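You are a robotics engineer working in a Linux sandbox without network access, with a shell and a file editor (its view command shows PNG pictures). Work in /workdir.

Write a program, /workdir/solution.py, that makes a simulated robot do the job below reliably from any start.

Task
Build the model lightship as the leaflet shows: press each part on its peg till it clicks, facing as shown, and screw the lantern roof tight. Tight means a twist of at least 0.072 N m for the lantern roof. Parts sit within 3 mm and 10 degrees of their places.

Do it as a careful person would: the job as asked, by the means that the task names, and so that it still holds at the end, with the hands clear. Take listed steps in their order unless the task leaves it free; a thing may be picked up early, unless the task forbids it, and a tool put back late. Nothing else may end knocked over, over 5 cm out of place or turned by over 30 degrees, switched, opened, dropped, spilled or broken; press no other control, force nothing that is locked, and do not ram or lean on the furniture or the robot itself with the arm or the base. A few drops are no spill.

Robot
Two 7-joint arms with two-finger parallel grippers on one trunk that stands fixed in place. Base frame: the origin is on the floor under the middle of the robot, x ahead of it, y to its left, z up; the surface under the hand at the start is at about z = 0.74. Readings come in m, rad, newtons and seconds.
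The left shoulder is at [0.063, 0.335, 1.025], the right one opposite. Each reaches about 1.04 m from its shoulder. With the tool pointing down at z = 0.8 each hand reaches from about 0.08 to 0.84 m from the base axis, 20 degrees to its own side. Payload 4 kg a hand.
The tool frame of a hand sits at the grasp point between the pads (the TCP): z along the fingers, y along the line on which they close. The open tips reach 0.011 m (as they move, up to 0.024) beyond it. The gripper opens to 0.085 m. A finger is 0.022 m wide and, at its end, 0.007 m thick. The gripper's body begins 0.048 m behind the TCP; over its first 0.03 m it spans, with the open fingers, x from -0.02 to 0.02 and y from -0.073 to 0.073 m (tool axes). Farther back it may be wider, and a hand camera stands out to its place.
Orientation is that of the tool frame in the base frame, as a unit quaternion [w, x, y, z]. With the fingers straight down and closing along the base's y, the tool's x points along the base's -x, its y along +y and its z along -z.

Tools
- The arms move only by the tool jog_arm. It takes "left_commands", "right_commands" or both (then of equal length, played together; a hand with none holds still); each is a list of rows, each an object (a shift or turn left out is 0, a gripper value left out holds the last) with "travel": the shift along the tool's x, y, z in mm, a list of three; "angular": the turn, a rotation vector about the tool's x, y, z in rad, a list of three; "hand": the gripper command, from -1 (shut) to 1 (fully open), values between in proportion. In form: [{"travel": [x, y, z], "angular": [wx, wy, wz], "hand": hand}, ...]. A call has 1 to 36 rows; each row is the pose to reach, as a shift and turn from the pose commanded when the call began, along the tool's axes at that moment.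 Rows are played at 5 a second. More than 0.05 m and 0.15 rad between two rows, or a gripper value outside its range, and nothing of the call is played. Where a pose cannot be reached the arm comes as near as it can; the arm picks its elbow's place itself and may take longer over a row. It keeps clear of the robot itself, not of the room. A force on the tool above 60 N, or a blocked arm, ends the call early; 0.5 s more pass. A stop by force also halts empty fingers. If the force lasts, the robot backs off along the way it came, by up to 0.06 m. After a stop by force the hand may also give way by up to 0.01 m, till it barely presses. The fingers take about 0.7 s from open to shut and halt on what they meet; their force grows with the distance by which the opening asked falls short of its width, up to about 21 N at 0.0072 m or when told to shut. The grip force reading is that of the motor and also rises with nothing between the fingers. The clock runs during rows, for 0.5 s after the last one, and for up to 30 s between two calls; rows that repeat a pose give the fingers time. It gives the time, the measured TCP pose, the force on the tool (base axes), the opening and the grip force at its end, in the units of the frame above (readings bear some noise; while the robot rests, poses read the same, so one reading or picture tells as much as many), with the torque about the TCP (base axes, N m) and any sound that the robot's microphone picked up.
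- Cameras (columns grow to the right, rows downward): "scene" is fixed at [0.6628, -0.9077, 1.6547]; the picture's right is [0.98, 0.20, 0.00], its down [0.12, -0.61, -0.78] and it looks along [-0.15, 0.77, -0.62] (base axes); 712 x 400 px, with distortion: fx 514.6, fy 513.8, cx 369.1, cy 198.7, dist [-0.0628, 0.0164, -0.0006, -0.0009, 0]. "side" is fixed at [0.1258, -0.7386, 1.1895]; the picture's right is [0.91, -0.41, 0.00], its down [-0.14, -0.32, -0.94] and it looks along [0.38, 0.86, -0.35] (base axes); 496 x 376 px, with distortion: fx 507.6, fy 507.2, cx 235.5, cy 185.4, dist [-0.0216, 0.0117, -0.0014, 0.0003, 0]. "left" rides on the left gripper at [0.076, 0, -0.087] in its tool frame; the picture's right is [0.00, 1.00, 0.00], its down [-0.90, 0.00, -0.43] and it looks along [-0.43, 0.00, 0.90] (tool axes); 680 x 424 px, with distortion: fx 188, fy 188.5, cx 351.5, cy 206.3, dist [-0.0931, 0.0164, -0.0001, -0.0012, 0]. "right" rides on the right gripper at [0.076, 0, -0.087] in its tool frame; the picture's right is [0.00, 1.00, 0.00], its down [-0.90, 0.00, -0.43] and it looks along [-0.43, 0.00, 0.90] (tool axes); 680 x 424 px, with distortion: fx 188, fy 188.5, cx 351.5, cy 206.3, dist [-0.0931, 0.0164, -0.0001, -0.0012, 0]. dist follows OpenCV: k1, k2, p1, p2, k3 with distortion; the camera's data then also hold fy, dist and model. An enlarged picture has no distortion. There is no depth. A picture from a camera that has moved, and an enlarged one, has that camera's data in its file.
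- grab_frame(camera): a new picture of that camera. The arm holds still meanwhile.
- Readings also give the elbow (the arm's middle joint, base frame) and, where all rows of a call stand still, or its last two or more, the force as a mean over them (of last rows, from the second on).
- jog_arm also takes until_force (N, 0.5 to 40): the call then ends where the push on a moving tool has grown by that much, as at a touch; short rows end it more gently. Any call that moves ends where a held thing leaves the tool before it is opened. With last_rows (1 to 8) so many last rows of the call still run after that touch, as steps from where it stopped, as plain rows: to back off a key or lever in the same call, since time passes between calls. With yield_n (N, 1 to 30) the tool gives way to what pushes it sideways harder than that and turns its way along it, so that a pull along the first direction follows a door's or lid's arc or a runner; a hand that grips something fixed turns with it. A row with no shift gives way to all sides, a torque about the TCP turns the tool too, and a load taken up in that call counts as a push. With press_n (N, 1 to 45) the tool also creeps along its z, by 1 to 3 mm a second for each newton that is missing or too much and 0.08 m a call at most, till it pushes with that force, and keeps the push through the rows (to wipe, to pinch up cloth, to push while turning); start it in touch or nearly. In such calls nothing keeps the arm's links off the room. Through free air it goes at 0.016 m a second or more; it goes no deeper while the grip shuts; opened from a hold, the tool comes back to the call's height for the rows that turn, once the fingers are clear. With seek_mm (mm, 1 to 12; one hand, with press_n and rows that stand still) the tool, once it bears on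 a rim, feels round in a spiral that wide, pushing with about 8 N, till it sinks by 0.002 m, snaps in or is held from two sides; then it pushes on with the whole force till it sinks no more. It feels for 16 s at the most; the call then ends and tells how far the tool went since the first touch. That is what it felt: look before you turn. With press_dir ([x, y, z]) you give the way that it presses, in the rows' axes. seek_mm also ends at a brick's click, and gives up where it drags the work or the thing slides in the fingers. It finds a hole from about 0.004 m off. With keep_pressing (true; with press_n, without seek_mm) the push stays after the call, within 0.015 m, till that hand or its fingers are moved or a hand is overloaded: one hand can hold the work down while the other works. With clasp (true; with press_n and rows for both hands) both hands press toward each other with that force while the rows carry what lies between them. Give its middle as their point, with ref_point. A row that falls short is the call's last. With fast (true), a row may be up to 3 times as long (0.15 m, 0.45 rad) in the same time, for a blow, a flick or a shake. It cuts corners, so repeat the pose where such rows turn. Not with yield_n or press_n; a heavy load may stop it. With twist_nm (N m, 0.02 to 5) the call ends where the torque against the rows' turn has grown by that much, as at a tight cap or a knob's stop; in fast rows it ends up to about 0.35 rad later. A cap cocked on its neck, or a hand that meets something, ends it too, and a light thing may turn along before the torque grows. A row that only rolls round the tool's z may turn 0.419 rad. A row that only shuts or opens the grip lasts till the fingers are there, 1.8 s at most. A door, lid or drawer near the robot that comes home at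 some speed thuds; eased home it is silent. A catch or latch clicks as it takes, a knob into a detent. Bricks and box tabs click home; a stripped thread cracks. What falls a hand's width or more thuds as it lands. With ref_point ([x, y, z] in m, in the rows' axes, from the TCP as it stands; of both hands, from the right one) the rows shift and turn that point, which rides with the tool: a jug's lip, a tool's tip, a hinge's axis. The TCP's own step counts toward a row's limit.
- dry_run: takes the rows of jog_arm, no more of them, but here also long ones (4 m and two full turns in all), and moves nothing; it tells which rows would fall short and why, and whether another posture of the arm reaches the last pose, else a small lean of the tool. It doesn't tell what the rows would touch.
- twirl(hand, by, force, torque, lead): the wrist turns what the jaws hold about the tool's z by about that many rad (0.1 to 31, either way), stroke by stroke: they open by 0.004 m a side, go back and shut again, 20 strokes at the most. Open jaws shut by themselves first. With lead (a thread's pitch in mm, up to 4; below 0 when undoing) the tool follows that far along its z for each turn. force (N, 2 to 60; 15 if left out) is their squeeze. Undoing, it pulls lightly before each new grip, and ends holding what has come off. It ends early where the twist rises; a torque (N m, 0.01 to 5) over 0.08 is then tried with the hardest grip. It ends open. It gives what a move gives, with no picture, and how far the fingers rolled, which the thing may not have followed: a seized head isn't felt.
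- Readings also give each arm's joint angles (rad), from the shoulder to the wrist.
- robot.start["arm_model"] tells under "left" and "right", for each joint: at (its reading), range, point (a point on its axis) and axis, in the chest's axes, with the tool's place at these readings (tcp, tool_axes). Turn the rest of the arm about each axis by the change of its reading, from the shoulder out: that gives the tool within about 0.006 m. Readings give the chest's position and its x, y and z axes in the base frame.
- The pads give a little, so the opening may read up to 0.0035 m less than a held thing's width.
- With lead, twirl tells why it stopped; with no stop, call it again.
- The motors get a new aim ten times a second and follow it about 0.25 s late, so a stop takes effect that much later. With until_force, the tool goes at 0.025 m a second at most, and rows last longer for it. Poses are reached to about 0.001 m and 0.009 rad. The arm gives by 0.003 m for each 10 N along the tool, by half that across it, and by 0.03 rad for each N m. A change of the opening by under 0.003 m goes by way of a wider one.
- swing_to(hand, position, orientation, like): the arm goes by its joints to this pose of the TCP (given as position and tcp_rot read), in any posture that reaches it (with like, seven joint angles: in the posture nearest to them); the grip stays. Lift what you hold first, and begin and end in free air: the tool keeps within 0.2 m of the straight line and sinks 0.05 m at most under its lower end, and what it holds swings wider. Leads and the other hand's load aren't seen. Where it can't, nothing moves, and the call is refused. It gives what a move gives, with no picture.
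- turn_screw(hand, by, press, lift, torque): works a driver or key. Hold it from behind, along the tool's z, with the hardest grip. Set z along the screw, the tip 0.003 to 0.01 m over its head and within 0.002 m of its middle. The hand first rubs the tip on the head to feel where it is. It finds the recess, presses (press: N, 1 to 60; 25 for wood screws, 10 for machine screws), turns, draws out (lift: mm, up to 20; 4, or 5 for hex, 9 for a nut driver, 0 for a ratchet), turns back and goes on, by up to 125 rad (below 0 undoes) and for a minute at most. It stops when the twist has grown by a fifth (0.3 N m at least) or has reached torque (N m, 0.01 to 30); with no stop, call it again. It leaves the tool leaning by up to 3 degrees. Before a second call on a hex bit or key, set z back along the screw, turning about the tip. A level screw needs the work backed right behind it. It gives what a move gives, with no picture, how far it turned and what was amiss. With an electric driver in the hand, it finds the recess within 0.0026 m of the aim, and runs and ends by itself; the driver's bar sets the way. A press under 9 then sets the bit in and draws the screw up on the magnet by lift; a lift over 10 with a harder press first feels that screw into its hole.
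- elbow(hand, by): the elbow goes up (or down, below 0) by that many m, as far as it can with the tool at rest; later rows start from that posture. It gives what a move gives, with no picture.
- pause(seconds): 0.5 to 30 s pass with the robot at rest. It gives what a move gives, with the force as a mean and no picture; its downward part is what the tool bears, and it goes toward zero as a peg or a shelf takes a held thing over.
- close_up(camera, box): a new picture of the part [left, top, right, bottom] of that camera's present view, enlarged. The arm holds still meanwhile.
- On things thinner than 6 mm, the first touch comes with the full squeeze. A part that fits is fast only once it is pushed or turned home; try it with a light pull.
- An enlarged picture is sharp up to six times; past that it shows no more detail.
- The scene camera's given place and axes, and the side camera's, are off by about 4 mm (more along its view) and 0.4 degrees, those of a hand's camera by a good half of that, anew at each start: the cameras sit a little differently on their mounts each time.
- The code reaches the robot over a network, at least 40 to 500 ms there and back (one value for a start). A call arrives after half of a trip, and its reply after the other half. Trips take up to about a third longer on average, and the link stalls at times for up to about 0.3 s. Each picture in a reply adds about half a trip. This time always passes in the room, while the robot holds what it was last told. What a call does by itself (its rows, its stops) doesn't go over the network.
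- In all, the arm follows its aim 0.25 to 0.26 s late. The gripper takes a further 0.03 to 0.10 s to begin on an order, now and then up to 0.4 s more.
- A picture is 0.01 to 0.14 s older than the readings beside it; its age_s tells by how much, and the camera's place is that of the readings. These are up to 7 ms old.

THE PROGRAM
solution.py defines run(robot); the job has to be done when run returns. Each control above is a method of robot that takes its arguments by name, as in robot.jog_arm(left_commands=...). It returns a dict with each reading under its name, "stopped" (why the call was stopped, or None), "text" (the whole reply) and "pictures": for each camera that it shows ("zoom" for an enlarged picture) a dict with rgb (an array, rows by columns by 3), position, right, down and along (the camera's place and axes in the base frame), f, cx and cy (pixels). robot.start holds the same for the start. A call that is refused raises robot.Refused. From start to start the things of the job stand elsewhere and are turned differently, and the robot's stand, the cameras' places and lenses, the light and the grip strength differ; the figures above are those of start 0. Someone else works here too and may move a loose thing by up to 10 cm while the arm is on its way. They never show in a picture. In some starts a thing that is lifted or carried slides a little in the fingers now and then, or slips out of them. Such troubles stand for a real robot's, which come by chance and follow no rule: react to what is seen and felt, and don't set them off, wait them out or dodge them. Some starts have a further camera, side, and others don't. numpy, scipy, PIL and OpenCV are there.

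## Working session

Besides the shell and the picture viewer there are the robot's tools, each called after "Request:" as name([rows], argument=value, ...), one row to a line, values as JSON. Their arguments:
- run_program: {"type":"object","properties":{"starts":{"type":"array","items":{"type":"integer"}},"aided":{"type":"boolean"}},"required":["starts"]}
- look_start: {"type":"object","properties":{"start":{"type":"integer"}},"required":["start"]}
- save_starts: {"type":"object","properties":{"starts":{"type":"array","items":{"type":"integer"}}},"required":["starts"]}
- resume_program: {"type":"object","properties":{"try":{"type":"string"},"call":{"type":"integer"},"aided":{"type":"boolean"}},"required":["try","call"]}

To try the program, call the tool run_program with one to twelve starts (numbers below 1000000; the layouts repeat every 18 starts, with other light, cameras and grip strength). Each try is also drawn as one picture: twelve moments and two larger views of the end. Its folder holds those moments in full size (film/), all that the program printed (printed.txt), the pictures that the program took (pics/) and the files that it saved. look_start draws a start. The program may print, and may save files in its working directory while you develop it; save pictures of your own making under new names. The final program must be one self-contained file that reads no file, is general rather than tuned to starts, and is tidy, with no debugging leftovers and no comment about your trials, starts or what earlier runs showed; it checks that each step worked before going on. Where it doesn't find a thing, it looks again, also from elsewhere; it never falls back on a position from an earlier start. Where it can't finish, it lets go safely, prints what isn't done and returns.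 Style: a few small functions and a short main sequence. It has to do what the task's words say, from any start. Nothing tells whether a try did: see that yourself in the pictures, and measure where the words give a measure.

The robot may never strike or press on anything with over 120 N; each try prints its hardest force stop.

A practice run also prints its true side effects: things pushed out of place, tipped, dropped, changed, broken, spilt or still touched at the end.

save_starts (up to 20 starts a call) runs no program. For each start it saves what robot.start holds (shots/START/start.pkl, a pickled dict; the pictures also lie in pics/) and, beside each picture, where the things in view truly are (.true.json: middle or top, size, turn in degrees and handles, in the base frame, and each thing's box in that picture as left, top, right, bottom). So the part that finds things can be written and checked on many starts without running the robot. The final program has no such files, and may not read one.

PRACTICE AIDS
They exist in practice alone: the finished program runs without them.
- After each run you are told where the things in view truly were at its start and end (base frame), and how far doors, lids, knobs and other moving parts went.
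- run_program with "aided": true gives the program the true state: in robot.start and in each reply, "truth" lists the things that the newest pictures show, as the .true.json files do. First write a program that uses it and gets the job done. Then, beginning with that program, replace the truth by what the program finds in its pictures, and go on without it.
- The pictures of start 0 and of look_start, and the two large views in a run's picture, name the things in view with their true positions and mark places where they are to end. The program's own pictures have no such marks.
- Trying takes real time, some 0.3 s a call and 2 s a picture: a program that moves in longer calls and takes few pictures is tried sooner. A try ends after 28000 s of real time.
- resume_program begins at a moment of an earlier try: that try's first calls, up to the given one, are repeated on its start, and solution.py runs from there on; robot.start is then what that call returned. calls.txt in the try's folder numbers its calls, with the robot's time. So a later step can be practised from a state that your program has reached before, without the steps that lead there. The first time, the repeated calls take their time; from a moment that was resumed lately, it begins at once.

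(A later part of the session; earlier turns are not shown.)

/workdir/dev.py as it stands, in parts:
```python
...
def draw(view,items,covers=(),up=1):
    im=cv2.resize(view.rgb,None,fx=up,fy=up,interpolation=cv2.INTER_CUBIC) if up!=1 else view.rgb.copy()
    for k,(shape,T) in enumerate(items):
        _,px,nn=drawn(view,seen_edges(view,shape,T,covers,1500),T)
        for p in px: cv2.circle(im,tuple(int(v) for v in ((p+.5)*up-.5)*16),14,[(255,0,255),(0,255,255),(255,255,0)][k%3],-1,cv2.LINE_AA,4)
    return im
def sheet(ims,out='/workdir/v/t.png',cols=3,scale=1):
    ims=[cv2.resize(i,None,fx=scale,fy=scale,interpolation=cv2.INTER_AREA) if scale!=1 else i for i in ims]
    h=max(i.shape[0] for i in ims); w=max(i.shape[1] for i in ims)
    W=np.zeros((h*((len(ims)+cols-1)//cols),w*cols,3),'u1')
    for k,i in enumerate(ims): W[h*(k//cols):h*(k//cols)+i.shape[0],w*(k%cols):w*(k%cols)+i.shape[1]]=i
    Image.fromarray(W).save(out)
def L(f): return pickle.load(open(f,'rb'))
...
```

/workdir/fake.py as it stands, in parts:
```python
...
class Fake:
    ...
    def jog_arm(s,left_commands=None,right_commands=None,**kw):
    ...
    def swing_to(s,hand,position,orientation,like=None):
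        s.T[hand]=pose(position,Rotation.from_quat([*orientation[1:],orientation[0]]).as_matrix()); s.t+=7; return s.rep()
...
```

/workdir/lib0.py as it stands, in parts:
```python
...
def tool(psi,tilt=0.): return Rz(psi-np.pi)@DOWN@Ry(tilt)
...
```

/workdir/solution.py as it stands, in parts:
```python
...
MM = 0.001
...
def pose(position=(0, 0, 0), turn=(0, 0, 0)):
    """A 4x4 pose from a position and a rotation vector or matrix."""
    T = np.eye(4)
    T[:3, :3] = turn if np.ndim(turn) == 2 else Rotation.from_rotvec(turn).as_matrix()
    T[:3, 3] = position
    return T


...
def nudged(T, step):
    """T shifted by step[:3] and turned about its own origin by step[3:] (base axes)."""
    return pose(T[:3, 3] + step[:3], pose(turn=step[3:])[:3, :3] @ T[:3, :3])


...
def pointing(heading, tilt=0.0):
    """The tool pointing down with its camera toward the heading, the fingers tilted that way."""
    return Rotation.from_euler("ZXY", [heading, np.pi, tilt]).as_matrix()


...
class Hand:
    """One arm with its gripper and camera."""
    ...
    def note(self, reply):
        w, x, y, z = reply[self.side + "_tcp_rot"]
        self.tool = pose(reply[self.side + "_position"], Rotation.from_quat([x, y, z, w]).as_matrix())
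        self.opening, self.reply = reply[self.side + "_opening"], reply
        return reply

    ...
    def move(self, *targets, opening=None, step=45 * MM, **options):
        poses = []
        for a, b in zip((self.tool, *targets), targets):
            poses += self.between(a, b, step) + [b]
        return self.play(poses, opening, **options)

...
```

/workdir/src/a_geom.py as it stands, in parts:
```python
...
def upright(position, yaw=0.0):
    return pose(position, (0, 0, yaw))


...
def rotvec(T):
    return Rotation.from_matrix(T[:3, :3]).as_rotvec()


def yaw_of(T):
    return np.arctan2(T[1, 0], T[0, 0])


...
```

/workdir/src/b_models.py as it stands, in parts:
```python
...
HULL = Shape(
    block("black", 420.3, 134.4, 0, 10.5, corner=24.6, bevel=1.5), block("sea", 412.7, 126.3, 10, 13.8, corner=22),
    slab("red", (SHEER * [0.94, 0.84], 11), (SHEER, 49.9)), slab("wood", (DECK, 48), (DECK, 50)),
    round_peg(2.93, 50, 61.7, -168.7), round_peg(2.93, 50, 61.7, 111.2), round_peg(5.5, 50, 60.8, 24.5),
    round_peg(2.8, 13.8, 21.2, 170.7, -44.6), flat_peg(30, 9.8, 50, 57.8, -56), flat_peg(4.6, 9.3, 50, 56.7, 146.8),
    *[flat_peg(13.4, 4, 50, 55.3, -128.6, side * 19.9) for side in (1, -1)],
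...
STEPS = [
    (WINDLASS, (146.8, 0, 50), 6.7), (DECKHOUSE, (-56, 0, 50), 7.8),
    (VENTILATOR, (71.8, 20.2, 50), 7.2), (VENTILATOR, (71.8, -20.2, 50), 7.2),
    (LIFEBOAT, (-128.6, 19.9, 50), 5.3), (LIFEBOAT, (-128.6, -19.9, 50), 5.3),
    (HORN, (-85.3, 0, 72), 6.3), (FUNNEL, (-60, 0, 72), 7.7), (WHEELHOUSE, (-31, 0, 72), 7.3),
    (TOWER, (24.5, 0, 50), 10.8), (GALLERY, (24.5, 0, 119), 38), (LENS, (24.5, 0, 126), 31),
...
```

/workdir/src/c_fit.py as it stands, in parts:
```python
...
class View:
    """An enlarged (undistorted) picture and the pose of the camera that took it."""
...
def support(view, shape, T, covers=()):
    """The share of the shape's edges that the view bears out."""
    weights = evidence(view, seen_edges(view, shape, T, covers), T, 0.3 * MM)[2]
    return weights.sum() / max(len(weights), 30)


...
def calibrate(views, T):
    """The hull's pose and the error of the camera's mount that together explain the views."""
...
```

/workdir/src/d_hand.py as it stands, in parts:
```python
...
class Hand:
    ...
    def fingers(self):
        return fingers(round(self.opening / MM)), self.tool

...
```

View /workdir/runs/009_start0/film.png

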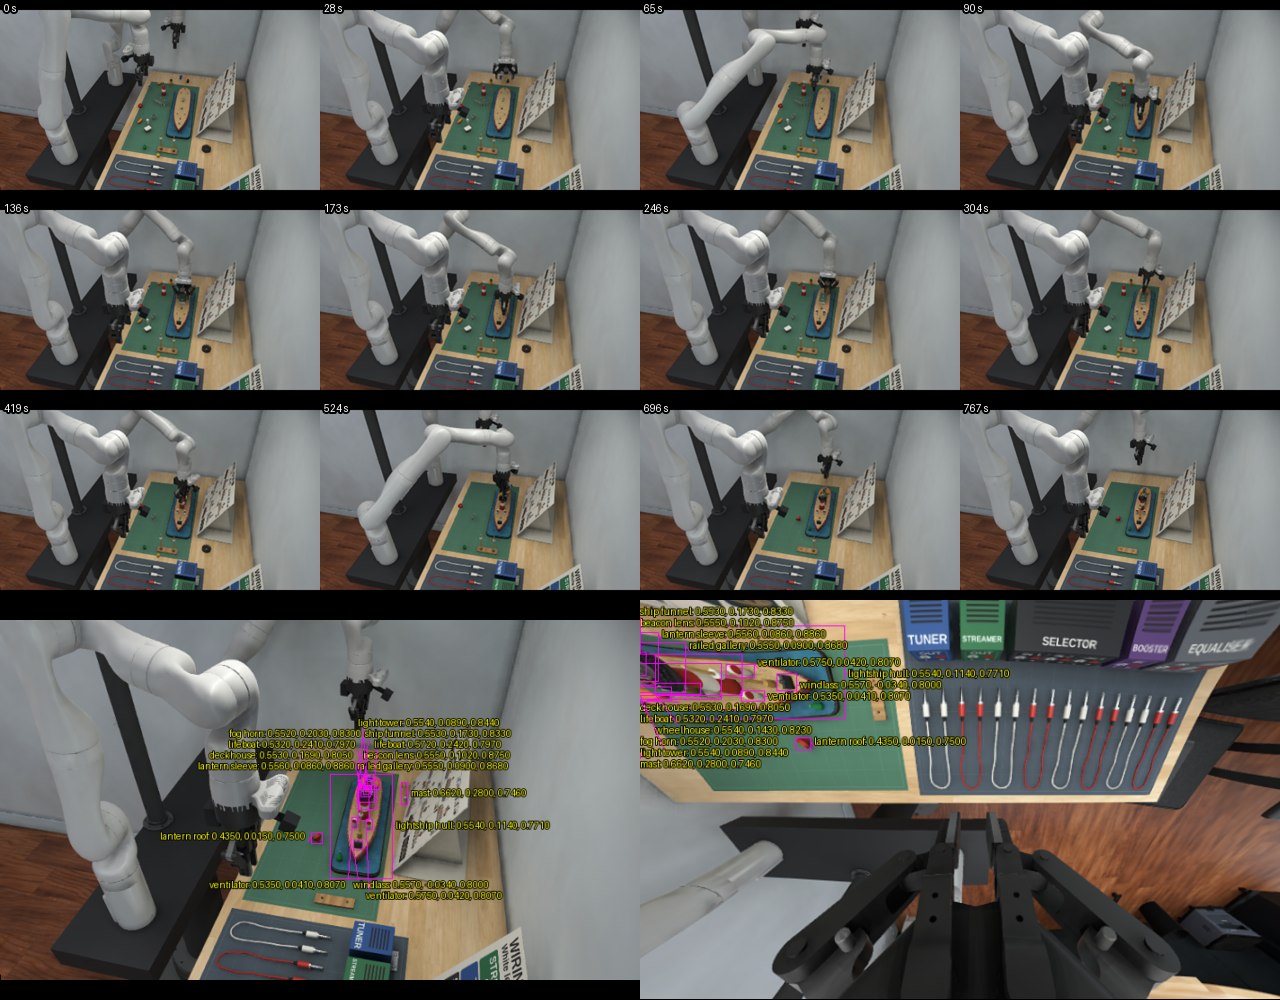

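```bash
cd /workdir; cat > short.sh <<'E'
sed -e "s/'hardest press of base, trunk or arm so far'/H/; s/'stops so far'/S/; s/the force on the tool changed by as much as was asked; the commanded pose now lies on the row's line, as far along as the tool got/FORCE/g; s/; the commanded pose is now the measured one//g; s/, 'stopped in row[^}]*}/}/; s/{'stopped in row[^}]*}//; s/stopped: None//; s/stopped: stopped in row//; s/the \(left\|right\) tool went since the first touch/went/" $1 | grep -v "^left_\|^right_\|^chest"
E
sh short.sh runs/009_start0/printed.txt | cut -c1-240 | tail -n +151 | head -85
python - <<'E'
from dev import *
G=L('runs/009_start0/log.pkl')
K={k.name:k for k,_,_ in STEPS}
ims=[]
for g in G:
    if g['tag']=='hover':
        v=View(g['pic'],g['mount']); cov=[(fingers(round(g['opening']*1e3)),g['tool'])]; sh=K[g['kind']].shape
        ims.append(draw(v,[(sh,g['fit']),(HULL,g['shipfit'])],cov))
sheet(ims[:16],cols=4,scale=0.75)
E
```

```text
 arrive [0.8, 0.7, 0.5, 2.7, -1.8, -0.4]
  above rel [-0.1, 0.7, 40.1] F [0.1, 0.7, -0.4] M [-0.01, -0.01, 0.0] open 46.0 t 462.9  | {}
  touch rel [1.0, 0.2, 8.4] F [-0.3, 0.8, 0.9] M [-0.01, -0.02, -0.02] open 46.0 t 467.3  19 (right hand): FORCE | 
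  seek rel [2.6, 3.2, 0.8] F [-5.8, -2.6, 8.1] M [-0.08, 0.1, -0.02] open 46.0 t 485.4  | {'went': [0.001, 0.0021, -0.0003]}
  press rel [2.9, 3.8, 0.3] F [-10.8, -6.5, 23.9] M [0.0, 0.36, 0.05] open 46.0 t 487.2  | {}
  pull rel [3.9, 5.1, -5.5] F [-0.5, -0.8, 0.2] M [0.01, 0.01, -0.02] open 45.3 t 488.0  1 (right hand): FORCE | 
 after [-0.2, -0.1, -0.0] 0.21
== 11 beacon lens right cost 4.7 tilt 0 w 15.6 29.6 head 81 47 plan s 2.1 t 490.6
 seen [-0.5, 2.1, 0.0] 0.0 sup 0.18 open 30.0 elbow [0.2912, -0.2795, 1.3735]
 arrive [0.0, 0.8, -1.3, 0.2, 2.8, -1.4] -> [0.0, 0.2, 0.5] [-0.3, 0.6, -0.2]
 grip 15.7 20.7 [0.4, 0.0, 0.5] [0.0, 0.2, 0.5]
 in grip [-0.4, 0.5, 33.5] planned [0.0, -0.0, 34.0] 0.0 sup 0.14
 hover part [0.4, -0.0, 0.0] 0.0 sup 0.2 seat [-0.4, 0.3, 0.0] sup 0.22 open 15.7
 arrive [-0.3, -2.0, -0.8, -5.9, 4.3, 1.3]
  above rel [-0.2, -0.2, 32.8] F [0.9, 0.5, 0.1] M [0.0, 0.01, -0.03] open 15.7 t 514.0  | {}
  touch rel [0.4, 0.2, 30.9] F [0.9, 0.1, 0.3] M [0.03, 0.03, 0.01] open 15.7 t 515.3  4 (right hand): FORCE | 
  seek rel [-1.4, -3.6, 24.7] F [-0.4, 0.2, 1.1] M [0.0, 0.01, 0.02] open 14.7 t 520.3  3 (right hand): it sank and bears again, or is held from two sides | {'went': [-0.0021, -0.0045, -0.0063]}
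  press rel [-0.7, -2.7, 15.2] F [-4.5, -4.1, 17.2] M [-0.01, 0.06, 0.01] open 14.7 t 522.1  | {}
  pull rel [-0.7, -2.8, 15.2] F [-3.0, -3.7, 13.9] M [-0.01, 0.05, -0.01] open 14.7 t 523.7  | {}
 after [-0.1, 0.1, 0.0] 0.17
== 12 lantern sleeve left cost 1.4 tilt 0 w 25.0 39.0 head -36 -28 plan s 0.5 t 439.3
 seen [1.0, -0.1, -0.0] -0.0 sup 0.28 open 38.9 elbow [0.2592, 0.1798, 1.3668]
 arrive [0.1, -0.4, -0.5, -1.9, 0.6, 1.9] -> [0.2, 0.8, -1.2] [0.2, 0.2, 0.4]
 grip 25.1 20.4 [0.2, -0.5, -0.2] [0.4, 0.5, -0.9]
 in grip [0.5, -0.5, 39.5] planned [0.0, -0.0, 38.6] 0.0 sup 0.27
 hover part [0.2, 0.1, -0.0] -0.0 sup 0.23 seat [0.3, 0.2, -0.0] sup 0.12 open 25.1
 arrive [0.8, 0.3, -0.3, 4.0, -2.2, 0.2]
  above rel [0.5, 0.1, 37.4] F [-0.5, -0.2, -0.5] M [-0.01, -0.01, -0.01] open 25.1 t 552.0  | {}
  touch rel [-0.4, -1.0, 21.3] F [-0.4, 0.3, -0.5] M [0.02, 0.0, 0.0] open 25.1 t 554.8  11 (left hand): FORCE | 
  seek rel [-2.8, -5.4, 13.1] F [-0.6, -1.5, 6.3] M [-0.15, 0.03, 0.01] open 25.1 t 572.1  | {'went': [-0.0012, -0.0014, -0.0046]}
  press rel [-1.2, -7.1, 3.5] F [2.2, -1.0, 16.5] M [-0.19, 0.27, -0.02] open 25.6 t 573.9  | {}
  pull rel [-1.5, -6.8, 3.5] F [2.1, -3.7, 13.0] M [-0.26, -0.03, -0.01] open 25.6 t 575.5  | {}
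 after [-0.1, -0.1, -0.0] 0.17
== 13 lantern roof left cost 0.7 tilt 0 w 29.6 43.6 head -38 -28 plan s 0.1 t 578.9
 seen [-0.1, 1.1, -0.0] -0.0 sup 0.39 open 43.7 elbow [0.2079, 0.2292, 1.4033]
 arrive [-0.3, -1.3, -0.3, -1.9, 0.7, 1.2] -> [0.8, 0.4, 0.3] [0.2, -0.3, -0.3]
 grip 29.8 20.9 [-0.1, -0.2, -0.2] [0.8, 0.3, 0.3]
 in grip [0.6, -0.8, 25.9] planned [0.0, -0.0, 26.2] 0.0 sup 0.3
 hover part [0.4, -0.0, 0.0] 0.0 sup 0.42 seat [-0.1, 0.4, -0.0] sup 0.22 open 29.8
 arrive [0.1, -0.1, -4.4, 7.5, 4.4, -7.6]
  above rel [-0.1, -0.5, 13.8] F [1.3, -0.4, 16.0] M [-0.11, -0.04, 0.03] open 30.2 t 600.1  | {}
  touch rel [-2.3, 0.2, 12.0] F [0.5, -0.3, 1.3] M [0.02, -0.08, 0.0] open 30.2 t 601.0  2 (left hand): FORCE | 
  press rel [-3.7, 1.4, 12.0] F [0.9, -0.6, 3.3] M [-0.04, -0.05, -0.03] open 30.2 t 602.6  | {}
  twirl rel [-5.2, 0.3, 15.8] F [-0.2, -0.3, 0.4] M [0.01, -0.03, -0.03] open 0.1 t 625.7 stopped: the grip shut on nothing | {'fingers rolled': 3.316, 'strokes': 2}
t: 625.7
 after [-0.1, -0.1, -0.0] 0.18
== 14 buoy right cost 0.3 tilt 0 w 18.0 32.0 head 30 32 plan s 0.4 t 531.6
 seen [0.9, 1.6, -0.0] -0.0 sup 0.34 open 31.7 elbow [0.2461, -0.2439, 1.3931]
 arrive [-0.8, 0.3, -0.3, -7.3, 4.2, -0.3] -> [0.3, -0.3, -0.6] [0.1, -1.9, 0.0]
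 grip 17.6 20.8 [0.3, 0.8, -0.5] [0.3, -0.3, -0.7]
 in grip [-0.1, -0.5, 28.7] planned [0.0, -0.0, 28.0] 0.0 sup 0.3
 hover part [-0.2, -0.0, -0.0] -0.0 sup 0.31 seat [-0.0, 0.6, 0.0] sup 0.28 open 17.6
 arrive [0.3, -0.9, -0.5, 0.6, -0.1, 1.4]
  above rel [0.0, 0.0, 9.3] F [-0.3, 1.5, 0.4] M [-0.02, 0.03, 0.0] open 17.6 t 652.5  | {}
  touch rel [0.8, 0.2, 7.1] F [-0.3, -0.5, 0.7] M [-0.01, -0.01, -0.02] open 17.6 t 653.9  4 (right hand): FORCE | 
  seek rel [-1.2, 1.9, 0.2] F [0.5, -1.0, 0.1] M [-0.01, -0.04, 0.01] open 17.6 t 658.5  3 (right hand): it sank and bears again, or is held from two sides | {'went': [-0.0021, 0.0017, -0.0069], 'heard': 'snap'}
  press rel [0.2, 2.6, -4.4] F [-5.8, -3.5, 25.1] M [-0.14, 0.24, -0.01] open 17.6 t 660.5  | {}
  pull rel [0.2, 2.7, -4.4] F [-3.4, -3.3, 20.3] M [-0.06, 0.22, -0.01] open 17.6 t 662.1  | {}
 after [-0.5, 0.3, 0.0] 0.07
== 15 mast left cost 1.4 tilt 0 w 12.0 26.0 head -45 -13 plan s 0.5 t 632.3
 seen [0.3, 0.6, 0.0] 0.0 sup 0.61 open 25.9 elbow [0.3137, 0.0651, 1.2338]
 arrive [-1.9, -0.0, 1.1, 2.3, 5.5, 3.1] -> [0.7, -0.5, -0.2] [0.1, 0.1, -0.5]
 grip 11.8 21.0 [0.0, 1.6, -0.3] [0.3, -0.9, 0.2]
 in grip [0.5, -0.4, 90.9] planned [0.0, -0.0, 91.1] 0.0 sup 0.37
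 hover part [0.7, 0.2, 0.0] -0.0 sup 0.63 seat [1.0, 0.7, 0.0] sup 0.35 open 11.8
 arrive [-0.3, 10.8, -84.8, -11.1, 24.6, 20.9]
  above rel [1.0, -6.4, 19.1] F [0.2, 0.4, 0.2] M [0.03, 0.01, -0.01] open 11.8 t 697.1  | {'the left upper arm leant on something, up to 58 N': '', H: '70 N', S: 4}
  touch rel [2.8, -5.2, 13.9] F [0.1, 0.2, -0.4] M [-0.01, -0.01, 0.03] open 11.8 t 699.0  7 (left hand): the arm was blocked (upper arm on something outside) | {'the left upper arm leant on something, up to 70 N': '', H: '70 N', S: 5}
  seek rel [4.3, -4.3, 7.4] F [0.3, -0.9, 8.0] M [-0.03, 0.05, -0.02] open 11.8 t 716.3  | {'went': [0.0008, 0.0018, -0.004], 'the left upper arm leant on something, up to 34 N': '', H: '70 N', S: 5}
  press rel [6.4, -4.8, -4.7] F [2.2, -1.8, 13.2] M [0.1, 0.13, 0.01] open 11.2 t 718.1  | {H: '70 N', S: 5}
  pull rel [6.3, -5.0, -5.0] F [-0.8, -0.3, 0.7] M [0.06, 0.06, 0.03] open 11.2 t 719.0  1 (left hand): FORCE | {H: '70 N', S: 5}
 after [0.1, -0.1, -0.0] 0.06
== 16 mast right cost 0.1 tilt 0 w 12.0 26.0 head 15 32 plan s 0.1 t 669.8
 seen [2.2, 1.6, -0.0] 0.0 sup 0.27 open 26.3 elbow [0.2879, -0.2409, 1.3643]
 arrive [-0.2, 0.3, -0.4, -8.2, 0.9, 5.2] -> [-0.1, -0.6, -0.0] [-0.5, 0.4, -0.4]
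 grip 11.5 21.0 [0.8, 0.1, 0.8] [-0.1, -0.4, -0.0]
 in grip [0.4, -0.2, 91.1] planned [0.0, -0.0, 91.1] -0.0 sup 0.23
 hover part [0.5, -0.2, 0.0] 0.0 sup 0.27 seat [0.2, 0.3, -0.0] sup 0.14 open 11.5
 arrive [0.1, -0.4, -0.6, 4.4, 4.6, 2.4]
  above rel [-0.7, 0.2, 13.7] F [-0.5, -0.2, -0.1] M [0.01, 0.03, -0.01] open 11.5 t 744.1  | {H: '70 N', S: 6}
  touch rel [0.9, 0.2, 12.0] F [-0.4, 0.3, -0.2] M [0.04, -0.03, 0.02] open 11.5 t 745.3  3 (right hand): FORCE | {H: '70 N', S: 6}
  seek rel [3.7, 2.7, -1.8] F [-1.7, 0.4, 1.3] M [-0.04, 0.01, 0.0] open 11.5 t 755.6  3 (right hand): it sank and bears again, or is held from two sides | {'went': [0.0016, 0.0017, -0.0136], 'the left upper arm leant on something, up to 4 
  press rel [7.5, 5.0, -12.6] F [-2.7, -0.8, 16.0] M [0.0, 0.04, -0.02] open 11.2 t 757.4  | {H: '70 N', S: 6}
  pull rel [7.3, 5.0, -12.7] F [-2.1, -0.8, 12.3] M [0.02, 0.06, 0.02] open 11.2 t 759.0  | {H: '70 N', S: 6}
 after [-0.0, 0.4, 0.0] 0.1
```

View /workdir/v/t.png

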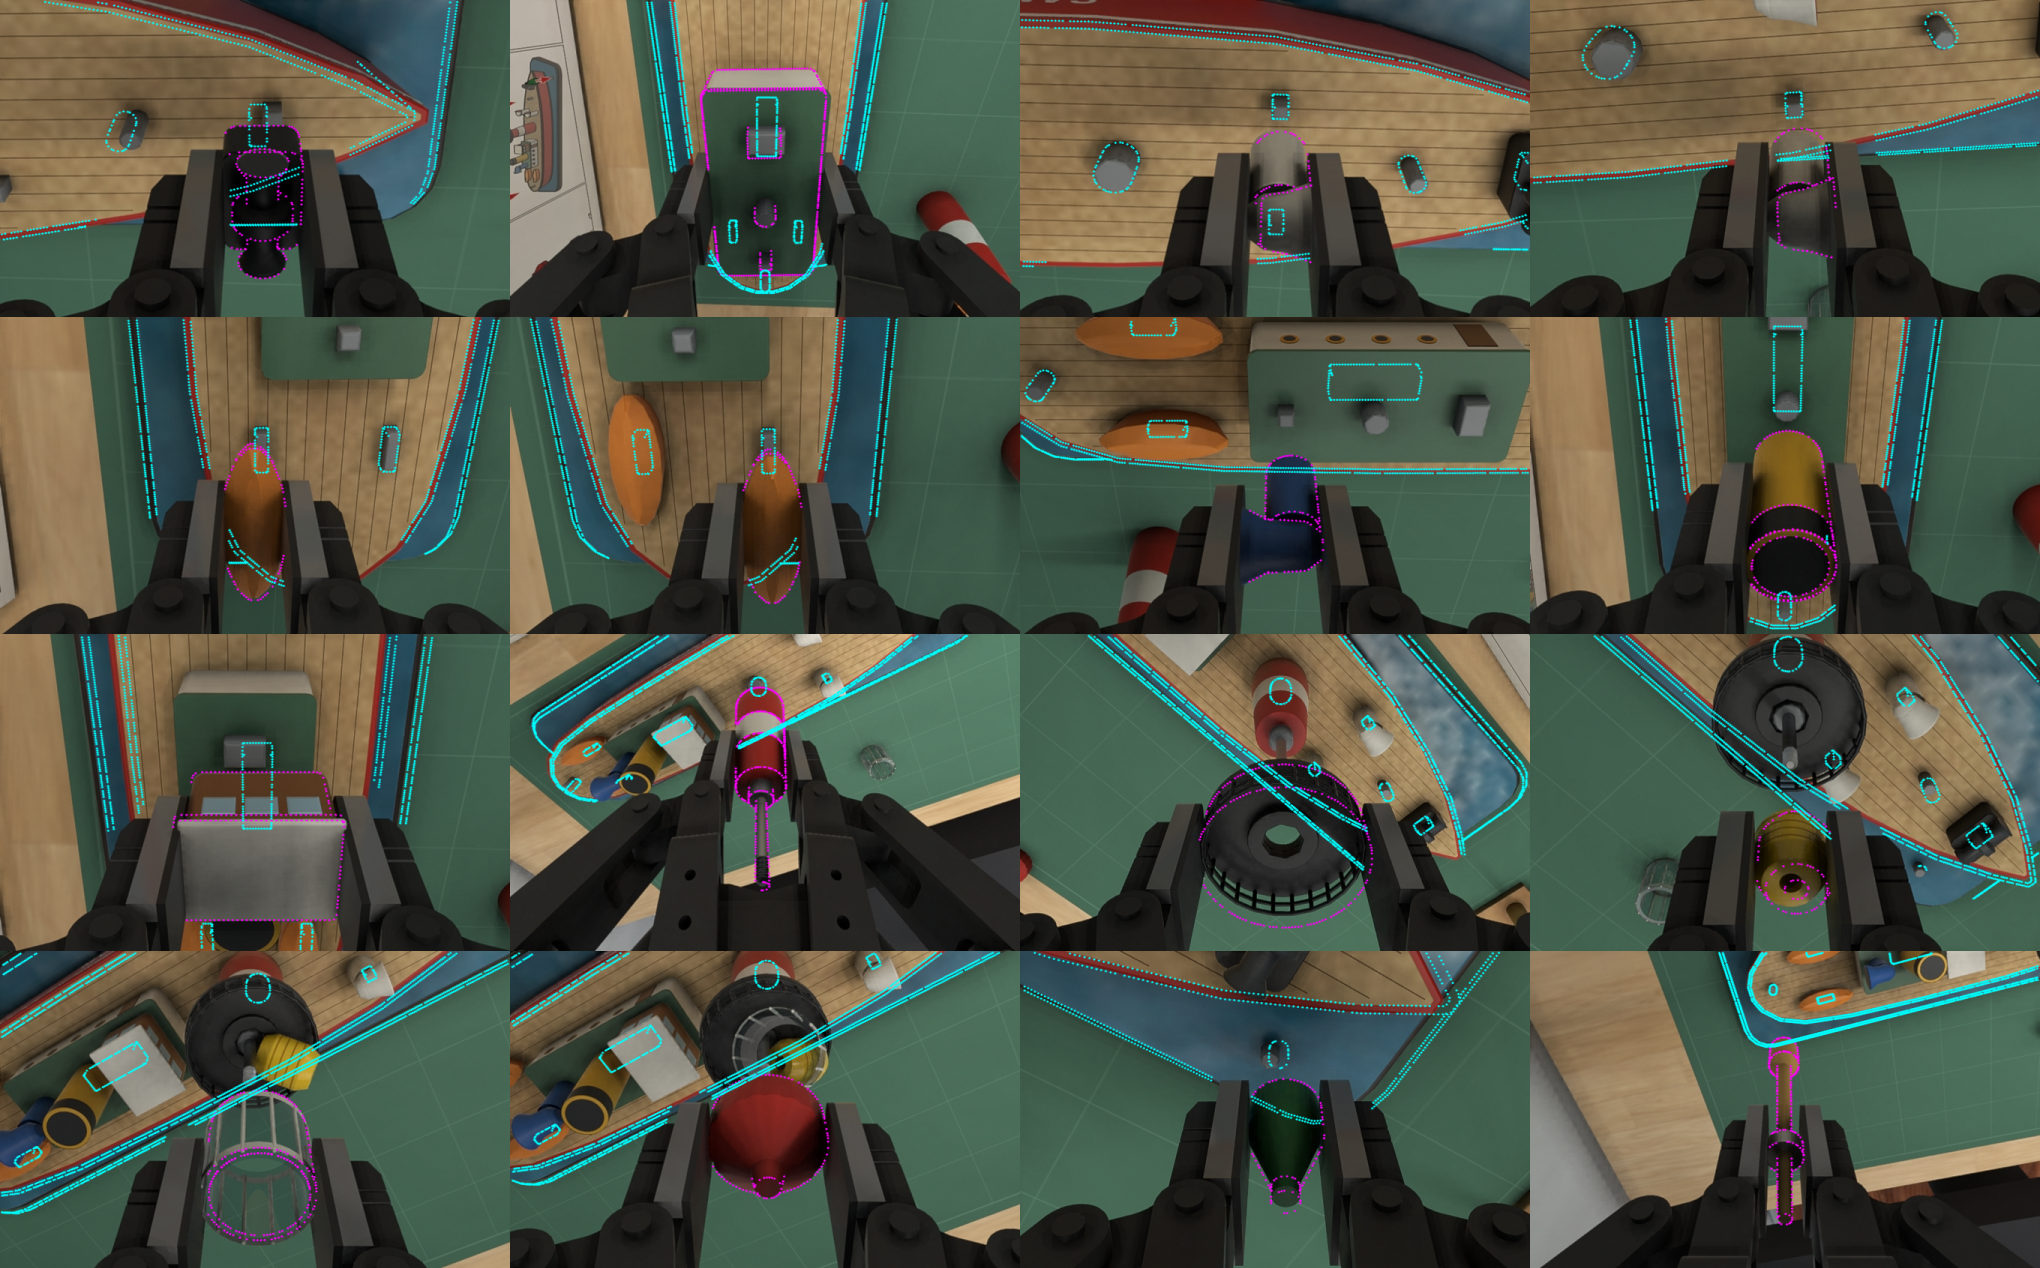

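```bash
cd /workdir; python - <<'E'
from dev import *
G=L('runs/009_start0/log.pkl')
K={k.name:k for k,_,_ in STEPS}
T0=upright((0.5544,0.1103,0.74),np.radians(-87.7))
ims=[]
for side in ('left','right'):
    V=[View(g['pic']) for g in G if g['tag']=='cal' and g['side']==side]
    T,M=calibrate(V,T0); print(T[:3,3]*1e3,np.degrees(yaw_of(T)),M[:3,3]*1e3,rotvec(M)*1e3,[round(float(support(v,HULL,T)),2) for v in V])
    if side=='right': ims+=[draw(v,[(HULL,T)]) for v in V]
for g in G:
    if g['kind' if 'kind' in g else 'tag'] in ('railed gallery',) or (g.get('kind')=='beacon lens' and g['tag'] in('pre','on')): ims.append(View(g['pic']).rgb)
sheet(ims,cols=4,scale=0.75)
E
```

```text
[554.417 110.309 739.872] -87.63015300794692 [-1.935 -1.46  -0.353] [-0.755  3.582  1.915] [0.65, 0.54, 0.53, 0.66, 0.59, 0.47, 0.3]
[553.74  112.942 739.971] -87.65004356683976 [-0.953 -3.461 -2.139] [-9.23  -7.885  3.219] [0.3, 0.17, 0.33, 0.42, 0.38]
```

View /workdir/v/t.png

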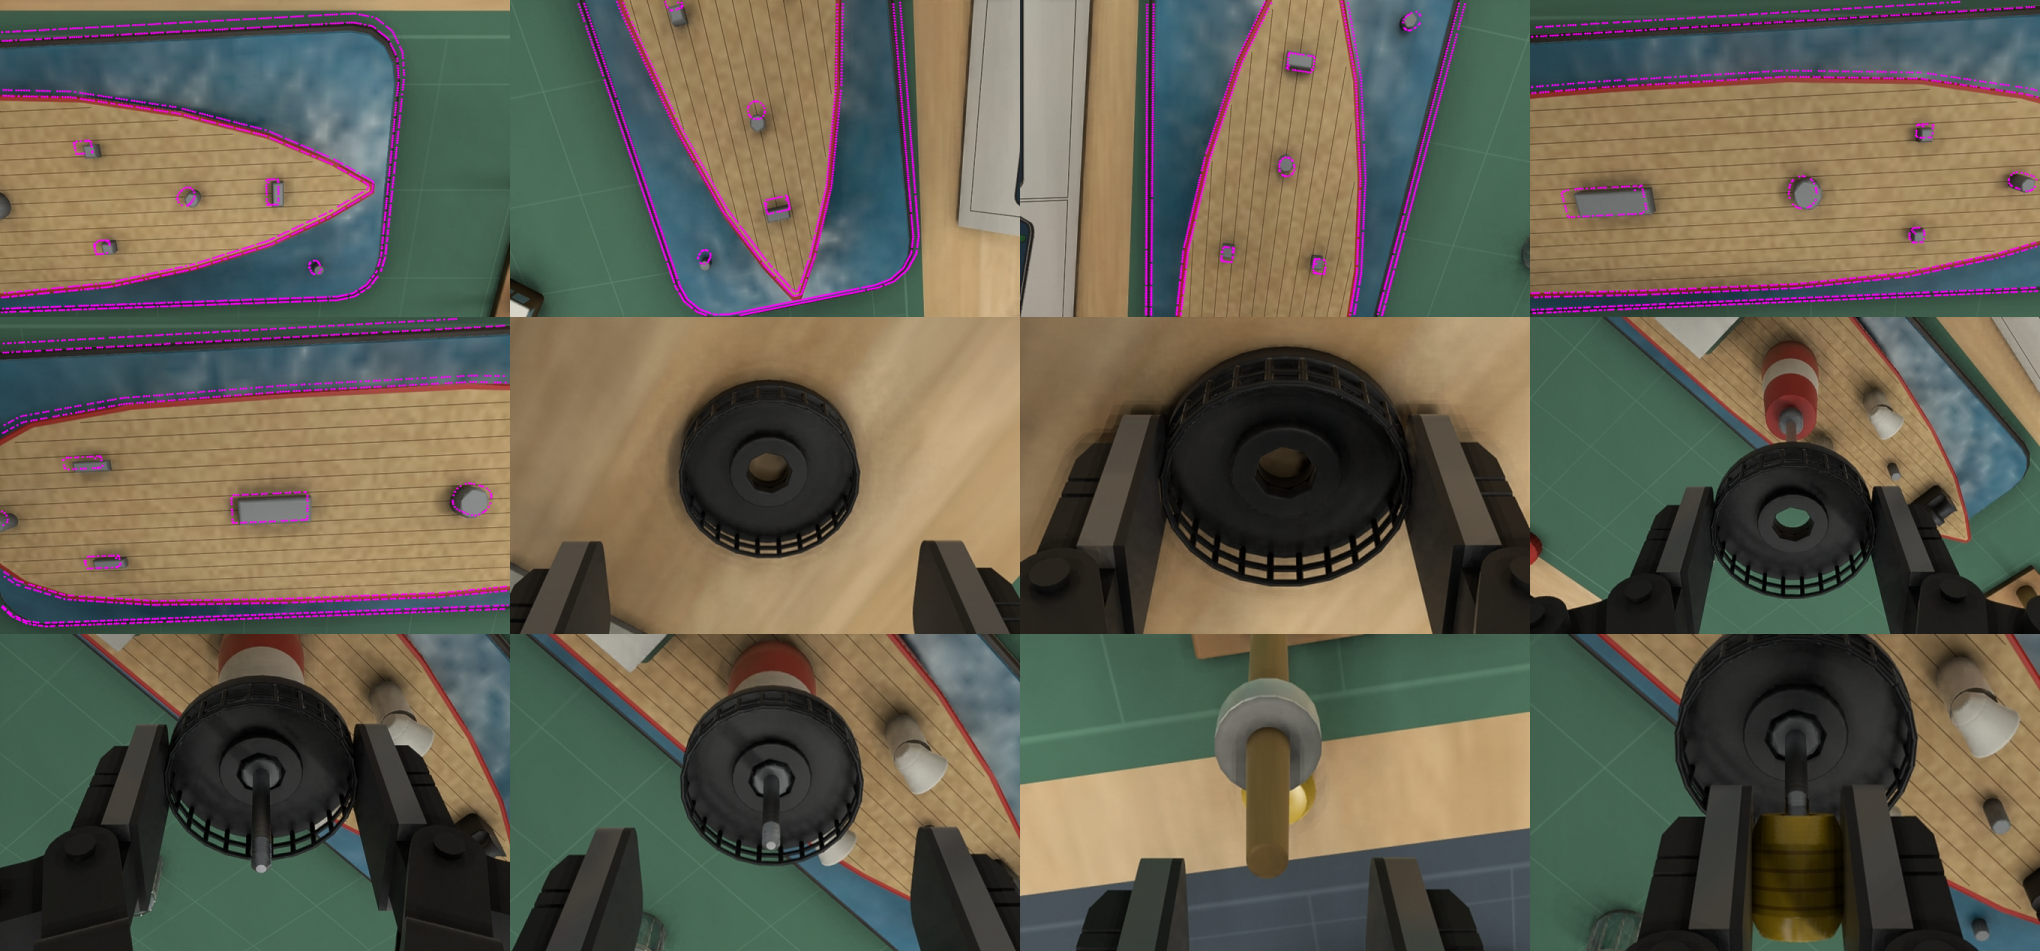

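```bash
cd /workdir; cat > exp2.py <<'E'

import pickle, time, traceback
def mm(x): return np.round(np.asarray(x)*1e3,1).tolist()
def run(robot):
    h=Hand(robot,'left')
    h.note(robot.swing_to(hand='left',position=[0.42,0.3,1.0],orientation=[0,1,0,0],like=[0.3,0.2,0.3,1.6,0,1.35,0]))
    T=pose([0.55,0.12,0.90],pointing(-0.3)); h.move(T)
    aim=T.copy()
    def step(d,rows=1,hold=0,**kw):
        nonlocal aim
        v=aim[:3,:3].T@np.array(d,float)
        h.note(robot.jog_arm(left_commands=[{'travel':(v*min(k+1,rows)/rows).tolist()} for k in range(rows+hold)],**kw)); aim=nudged(aim,np.r_[np.array(d)*MM,0,0,0])
    def err(): return mm(h.tool[:3,3]-aim[:3,3])
    def pauses(n,s=0.5):
        o=[]
        for k in range(n): h.note(robot.pause(seconds=s)); o.append(err())
        return o
    print('arrive',err(),pauses(12))
    step((0,0,-30),3); print('down30',err(),pauses(10))
    for d,n in (((0,0,-1),10),((.3,0,0),8),((-.3,0,0),8),((0,.3,0),8),((0,-.3,0),8),((0,0,1),10)):
        o=[]
        for k in range(n): step(d); o.append(err())
        print(d,o)
    o=[]
    for k in range(5): step((0,0,-4),4); o.append(err())
    print('5mm/s',o); o=[]
    for k in range(5): step((0,0,4),2); o.append(err())
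    print('10mm/s up',o); o=[]
    for k in range(4): step((0,0,-4),12); o.append(err())
    print('1.7mm/s',o)
    for gain in (1,.5,.3):
        goal=aim[:3,3]+[.002,-.001,.002]; step((2,-1,2)); o=[]
        for k in range(10):
            e=(goal-h.tool[:3,3])/MM; o.append(np.round(-e,1).tolist()); step(e*gain)
        print('gain',gain,o)
    o=[]
    for k in range(8):
        step((0,0,8),2,1); a=err(); step((0,0,-8),2,1); o.append((a,err()))
    print('updown',o)
    print(h.reply['t'],h.reply['left_elbow'])
    for p,hd in (((0.5,-0.15,0.95),-0.8),((0.55,0.1,0.95),-0.5),((0.55,0.28,0.95),-0.2),((0.5,-0.15,0.95),-2.2),((0.55,0.1,0.95),-0.5),((0.55,0.28,0.95),-0.2)):
        h.move(pose(p,pointing(hd))); print(p,hd,h.reply['left_elbow'],h.reply['left_joint angles'],h.reply['stopped'])
    t=h.reply['t']; h.note(robot.elbow(hand='left',by=0.1)); print(h.reply['text'],h.reply['t']-t)
E
cat src/*.py exp2.py > solution.py
```

```text
(no output)
```

Request:
run_program(starts=[0], aided=true)

```text
start 0: the program ran to its end; ended at 161 s after 147 calls; force stops 0; side effects: none; picture: runs/010_start0/film.png
truly, at the start (base frame, m): lightship hull middle [0.554, 0.11, 0.771], turned -88.0 degrees; railed gallery middle [0.716, -0.142, 0.746], turned -119.0 degrees; beacon lens middle [0.488, -0.234, 0.749], turned -159.0 degrees; lantern sleeve middle [0.403, 0.023, 0.753], turned -96.0 degrees; deckhouse middle [0.414, 0.181, 0.755], turned -28.0 degrees; windlass middle [0.548, 0.436, 0.75], turned -2.0 degrees; lifeboat middle [0.332, -0.018, 0.747], turned 72.0 degrees; lifeboat middle [0.361, 0.369, 0.747], turned 50.0 degrees; ventilator middle [0.298, 0.302, 0.757], turned -33.0 degrees; ventilator middle [0.381, -0.02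, 0.757], turned -178.0 degrees; wheelhouse middle [0.394, -0.075, 0.751], turned -42.0 degrees; ship funnel middle [0.438, 0.379, 0.761], turned -124.0 degrees; fog horn middle [0.494, 0.464, 0.757], turned -177.0 degrees; light tower middle [0.412, 0.26, 0.793], turned -27.0 degrees; lantern roof middle [0.297, 0.114, 0.752], turned 37.0 degrees; mast middle [0.493, -0.19, 0.8], turned -90.0 degrees
truly, at the end (base frame, m): lightship hull middle [0.554, 0.11, 0.771], turned -88.0 degrees; railed gallery middle [0.716, -0.142, 0.746], turned -119.0 degrees; beacon lens middle [0.488, -0.234, 0.749], turned -159.0 degrees; lantern sleeve middle [0.403, 0.023, 0.753], turned -96.0 degrees; deckhouse middle [0.414, 0.181, 0.755], turned -28.0 degrees; windlass middle [0.548, 0.436, 0.75], turned -2.0 degrees; lifeboat middle [0.332, -0.018, 0.747], turned 72.0 degrees; lifeboat middle [0.361, 0.369, 0.747], turned 50.0 degrees; ventilator middle [0.298, 0.302, 0.757], turned -33.0 degrees; ventilator middle [0.381, -0.02, 0.757], turned -178.0 degrees; wheelhouse middle [0.394, -0.075, 0.751], turned -42.0 degrees; ship funnel middle [0.438, 0.379, 0.761], turned -124.0 degrees; fog horn middle [0.494, 0.464, 0.757], turned -177.0 degrees; light tower middle [0.412, 0.26, 0.793], turned -27.0 degrees; lantern roof middle [0.297, 0.114, 0.752], turned 37.0 degrees; mast middle [0.493, -0.19, 0.8], turned -90.0 degrees
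[0.4, -0.6, 0.5]]
gain 0.5 [[-1.2, -2.2, 1.4], [-0.3, -0.9, 0.3], [-0.8, 0.1, 0.4], [-0.8, 0.0, 0.5], [0.3, 0.0, -0.5], [0.5, 0.2, 0.4], [0.5, 0.2, 0.3], [0.5, 0.2, 0.3], [-0.7, -0.2, -0.8], [0.4, 0.1, -0.7]]
gain 0.3 [[-1.3, -1.4, 0.6], [-1.2, -1.5, 0.6], [0.1, -0.2, 0.7], [-0.1, -0.2, -0.1], [-0.1, -0.1, -0.1], [-0.1, -0.2, -0.1], [-0.1, -0.2, -0.1], [-0.1, -0.2, -0.1], [-0.1, -0.2, -0.1], [-0.1, -0.2, -0.1]]
updown [([-1.0, -1.8, 0.9], [-1.4, -1.6, 0.8]), ([-0.2, -1.6, 0.1], [-1.6, -1.8, 0.2]), ([-0.3, -1.6, 0.6], [-0.8, -1.4, 1.0]), ([-0.6, -1.6, 1.0], [-0.7, -1.6, 0.3]), ([-0.4, -1.8, 0.9], [-1.1, -1.9, 0.4]), ([-1.2, -1.7, 0.4], [-0.9, -0.7, 1.1]), ([-0.4, -0.9, 1.2], [-0.7, -0.8, -0.1]), ([0.1, -2.3, 0.6], [-0.6, -1.2, 0.1])]
141.2 [0.3176, 0.2297, 1.3414]
(0.5, -0.15, 0.95) -0.8 [0.4039, 0.1403, 1.1739] [0.536, 1.222, -1.55, 0.686, 1.326, 1.822, -0.449] None
(0.55, 0.1, 0.95) -0.5 [0.436, 0.3853, 1.2048] [-0.122, 1.143, -1.613, 1.269, 1.176, 1.73, -0.686] None
(0.55, 0.28, 0.95) -0.2 [0.403, 0.487, 1.2106] [-0.398, 1.126, -1.646, 1.426, 1.145, 1.703, -0.784] stopped in row 5 (left hand): the arm was blocked (upper arm on something outside); the commanded pose is now the measured one
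(0.5, -0.15, 0.95) -2.2 [0.4052, 0.1371, 1.1687] [0.536, 1.232, -1.573, 0.689, 1.353, 1.831, 0.948] None
(0.55, 0.1, 0.95) -0.5 [0.4301, 0.3846, 1.2164] [-0.122, 1.105, -1.548, 1.264, 1.121, 1.686, -0.667] None
(0.55, 0.28, 0.95) -0.2 [0.3924, 0.4956, 1.222] [-0.435, 1.094, -1.611, 1.431, 1.105, 1.667, -0.74] stopped in row 6 (left hand): the arm was blocked (upper arm on something outside); the commanded pose is now the measured one
t: 161.1
left_position: [0.5509, 0.229, 0.951]
left_tcp_rot: [-0.003, 0.99, -0.143, 0.001]
left_wrist_force: [-0.2, -0.3, -0.1]
left_moment: [0.01, -0.01, 0.0]
left_opening: 0.0854
left_finger_force: 0.0
left_joint angles: [-0.374, 0.796, -1.119, 1.431, 0.724, 1.358, -0.49]
left_elbow: [0.3335, 0.4447, 1.3234]
right_position: [0.3742, -0.0315, 1.0492]
right_tcp_rot: [0.0, 0.0, 1.0, 0.0]
right_wrist_force: [-0.7, -0.2, -0.6]
right_moment: [0.02, 0.01, -0.01]
right_opening: 0.0852
right_finger_force: 0.0
right_joint angles: [0.681, 0.311, -0.106, 1.478, 0.033, 1.354, 2.353]
right_elbow: [0.1637, -0.2529, 1.4246]
the left upper arm leant on something, up to 16 N
chest position: [-0.0, 0.0, 1.0249]
chest axes: [[1.0, 0.0, 0.0], [0.0, 1.0, 0.0], [0.0, 0.0, 1.0]]
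hardest press of base, trunk or arm so far: 33 N
stops so far: 2 1.6999999999999886
```

```bash
cd /workdir; cat runs/010_start0/printed.txt | tr -d ' ' | head -24
```

```text
arrive[-2.8,-2.0,0.9][[-3.0,-1.7,1.2],[-3.0,-1.6,1.1],[-3.0,-1.7,1.1],[-3.0,-1.6,1.1],[-3.0,-1.6,1.1],[-3.0,-1.7,1.1],[-3.0,-1.6,1.1],[-3.0,-1.7,1.1],[-3.0,-1.6,1.1],[-3.0,-1.6,1.1],[-3.0,-1.7,1.1],[-3.0,-1.6,1.1]]
down30[-1.0,-1.1,2.0][[-1.3,-0.8,2.6],[-1.3,-0.8,2.5],[-1.3,-0.8,2.5],[-1.3,-0.8,2.5],[-1.3,-0.8,2.5],[-1.3,-0.8,2.5],[-1.3,-0.8,2.5],[-1.3,-0.8,2.5],[-1.3,-0.8,2.5],[-1.3,-0.8,2.5]]
(0,0,-1)[[-1.1,-1.0,2.5],[-0.9,-0.9,2.1],[-0.6,-1.2,1.8],[-0.4,-1.2,1.4],[-0.5,-1.3,1.4],[-0.6,-1.1,1.3],[-0.6,-1.4,1.1],[-0.6,-2.2,1.2],[-0.7,-2.3,1.1],[-0.7,-2.0,1.0]]
(0.3,0,0)[[-1.0,-1.9,1.1],[-1.2,-2.2,2.0],[-0.3,-2.0,1.1],[-0.7,-2.1,1.1],[-1.0,-2.1,1.1],[-1.3,-2.1,1.1],[-1.6,-2.1,1.1],[-0.8,-2.0,0.4]]
(-0.3,0,0)[[-1.5,-1.2,0.3],[-2.0,-1.7,0.2],[-1.6,-1.8,0.5],[-1.3,-1.8,0.4],[-1.0,-1.8,0.4],[-0.7,-1.8,0.4],[-0.4,-1.8,0.4],[-0.1,-1.8,0.4]]
(0,0.3,0)[[-0.1,-2.1,0.4],[-0.3,-1.3,0.1],[-0.2,-1.7,0.3],[-0.3,-2.0,0.2],[-0.3,-2.3,0.2],[-0.5,-1.5,1.5],[-0.5,-1.9,1.4],[-0.7,-1.2,1.3]]
(0,-0.3,0)[[-0.5,-1.0,0.3],[-1.6,-2.0,1.5],[-0.4,-1.4,1.3],[-0.4,-2.2,1.3],[-1.2,-2.0,1.2],[-1.1,-1.6,1.4],[0.1,-2.3,1.3],[0.0,-1.9,1.2]]
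(0,0,1)[[-0.3,-1.8,1.2],[0.1,-2.0,1.4],[-0.3,-1.6,1.6],[-0.3,-1.7,0.6],[-0.6,-1.8,0.9],[-0.4,-1.8,0.8],[-0.4,-1.8,1.0],[-0.3,-2.1,1.4],[-1.2,-2.0,1.3],[-0.3,-1.9,1.3]]
5mm/s[[-1.4,-2.0,-0.2],[-0.7,-1.7,0.7],[-0.8,-1.7,0.3],[-1.1,-1.6,0.3],[-0.7,-1.8,0.0]]
10mm/sup[[-1.1,-1.5,1.4],[-0.9,-1.5,1.8],[-0.4,-0.9,1.4],[-0.7,-1.0,0.7],[-0.4,-1.0,0.4]]
1.7mm/s[[-0.9,-1.4,0.6],[-1.0,-1.0,1.4],[-1.1,-1.6,1.1],[-1.1,-2.0,0.8]]
gain1[[-1.4,-2.1,1.1],[-0.0,0.6,0.7],[0.1,-0.5,-0.5],[0.1,-0.4,-0.3],[0.8,0.3,-0.0],[-0.1,0.4,0.6],[-0.1,-0.8,-0.6],[-0.1,0.5,0.8],[0.1,0.4,-0.3],[0.4,-0.6,0.5]]
gain0.5[[-1.2,-2.2,1.4],[-0.3,-0.9,0.3],[-0.8,0.1,0.4],[-0.8,0.0,0.5],[0.3,0.0,-0.5],[0.5,0.2,0.4],[0.5,0.2,0.3],[0.5,0.2,0.3],[-0.7,-0.2,-0.8],[0.4,0.1,-0.7]]
gain0.3[[-1.3,-1.4,0.6],[-1.2,-1.5,0.6],[0.1,-0.2,0.7],[-0.1,-0.2,-0.1],[-0.1,-0.1,-0.1],[-0.1,-0.2,-0.1],[-0.1,-0.2,-0.1],[-0.1,-0.2,-0.1],[-0.1,-0.2,-0.1],[-0.1,-0.2,-0.1]]
updown[([-1.0,-1.8,0.9],[-1.4,-1.6,0.8]),([-0.2,-1.6,0.1],[-1.6,-1.8,0.2]),([-0.3,-1.6,0.6],[-0.8,-1.4,1.0]),([-0.6,-1.6,1.0],[-0.7,-1.6,0.3]),([-0.4,-1.8,0.9],[-1.1,-1.9,0.4]),([-1.2,-1.7,0.4],[-0.9,-0.7,1.1]),([-0.4,-0.9,1.2],[-0.7,-0.8,-0.1]),([0.1,-2.3,0.6],[-0.6,-1.2,0.1])]
141.2[0.3176,0.2297,1.3414]
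(0.5,-0.15,0.95)-0.8[0.4039,0.1403,1.1739][0.536,1.222,-1.55,0.686,1.326,1.822,-0.449]None
(0.55,0.1,0.95)-0.5[0.436,0.3853,1.2048][-0.122,1.143,-1.613,1.269,1.176,1.73,-0.686]None
(0.55,0.28,0.95)-0.2[0.403,0.487,1.2106][-0.398,1.126,-1.646,1.426,1.145,1.703,-0.784]stoppedinrow5(lefthand):thearmwasblocked(upperarmonsomethingoutside);thecommandedposeisnowthemeasuredone
(0.5,-0.15,0.95)-2.2[0.4052,0.1371,1.1687][0.536,1.232,-1.573,0.689,1.353,1.831,0.948]None
(0.55,0.1,0.95)-0.5[0.4301,0.3846,1.2164][-0.122,1.105,-1.548,1.264,1.121,1.686,-0.667]None
(0.55,0.28,0.95)-0.2[0.3924,0.4956,1.222][-0.435,1.094,-1.611,1.431,1.105,1.667,-0.74]stoppedinrow6(lefthand):thearmwasblocked(upperarmonsomethingoutside);thecommandedposeisnowthemeasuredone
t:161.1
left_position:[0.5509,0.229,0.951]
```

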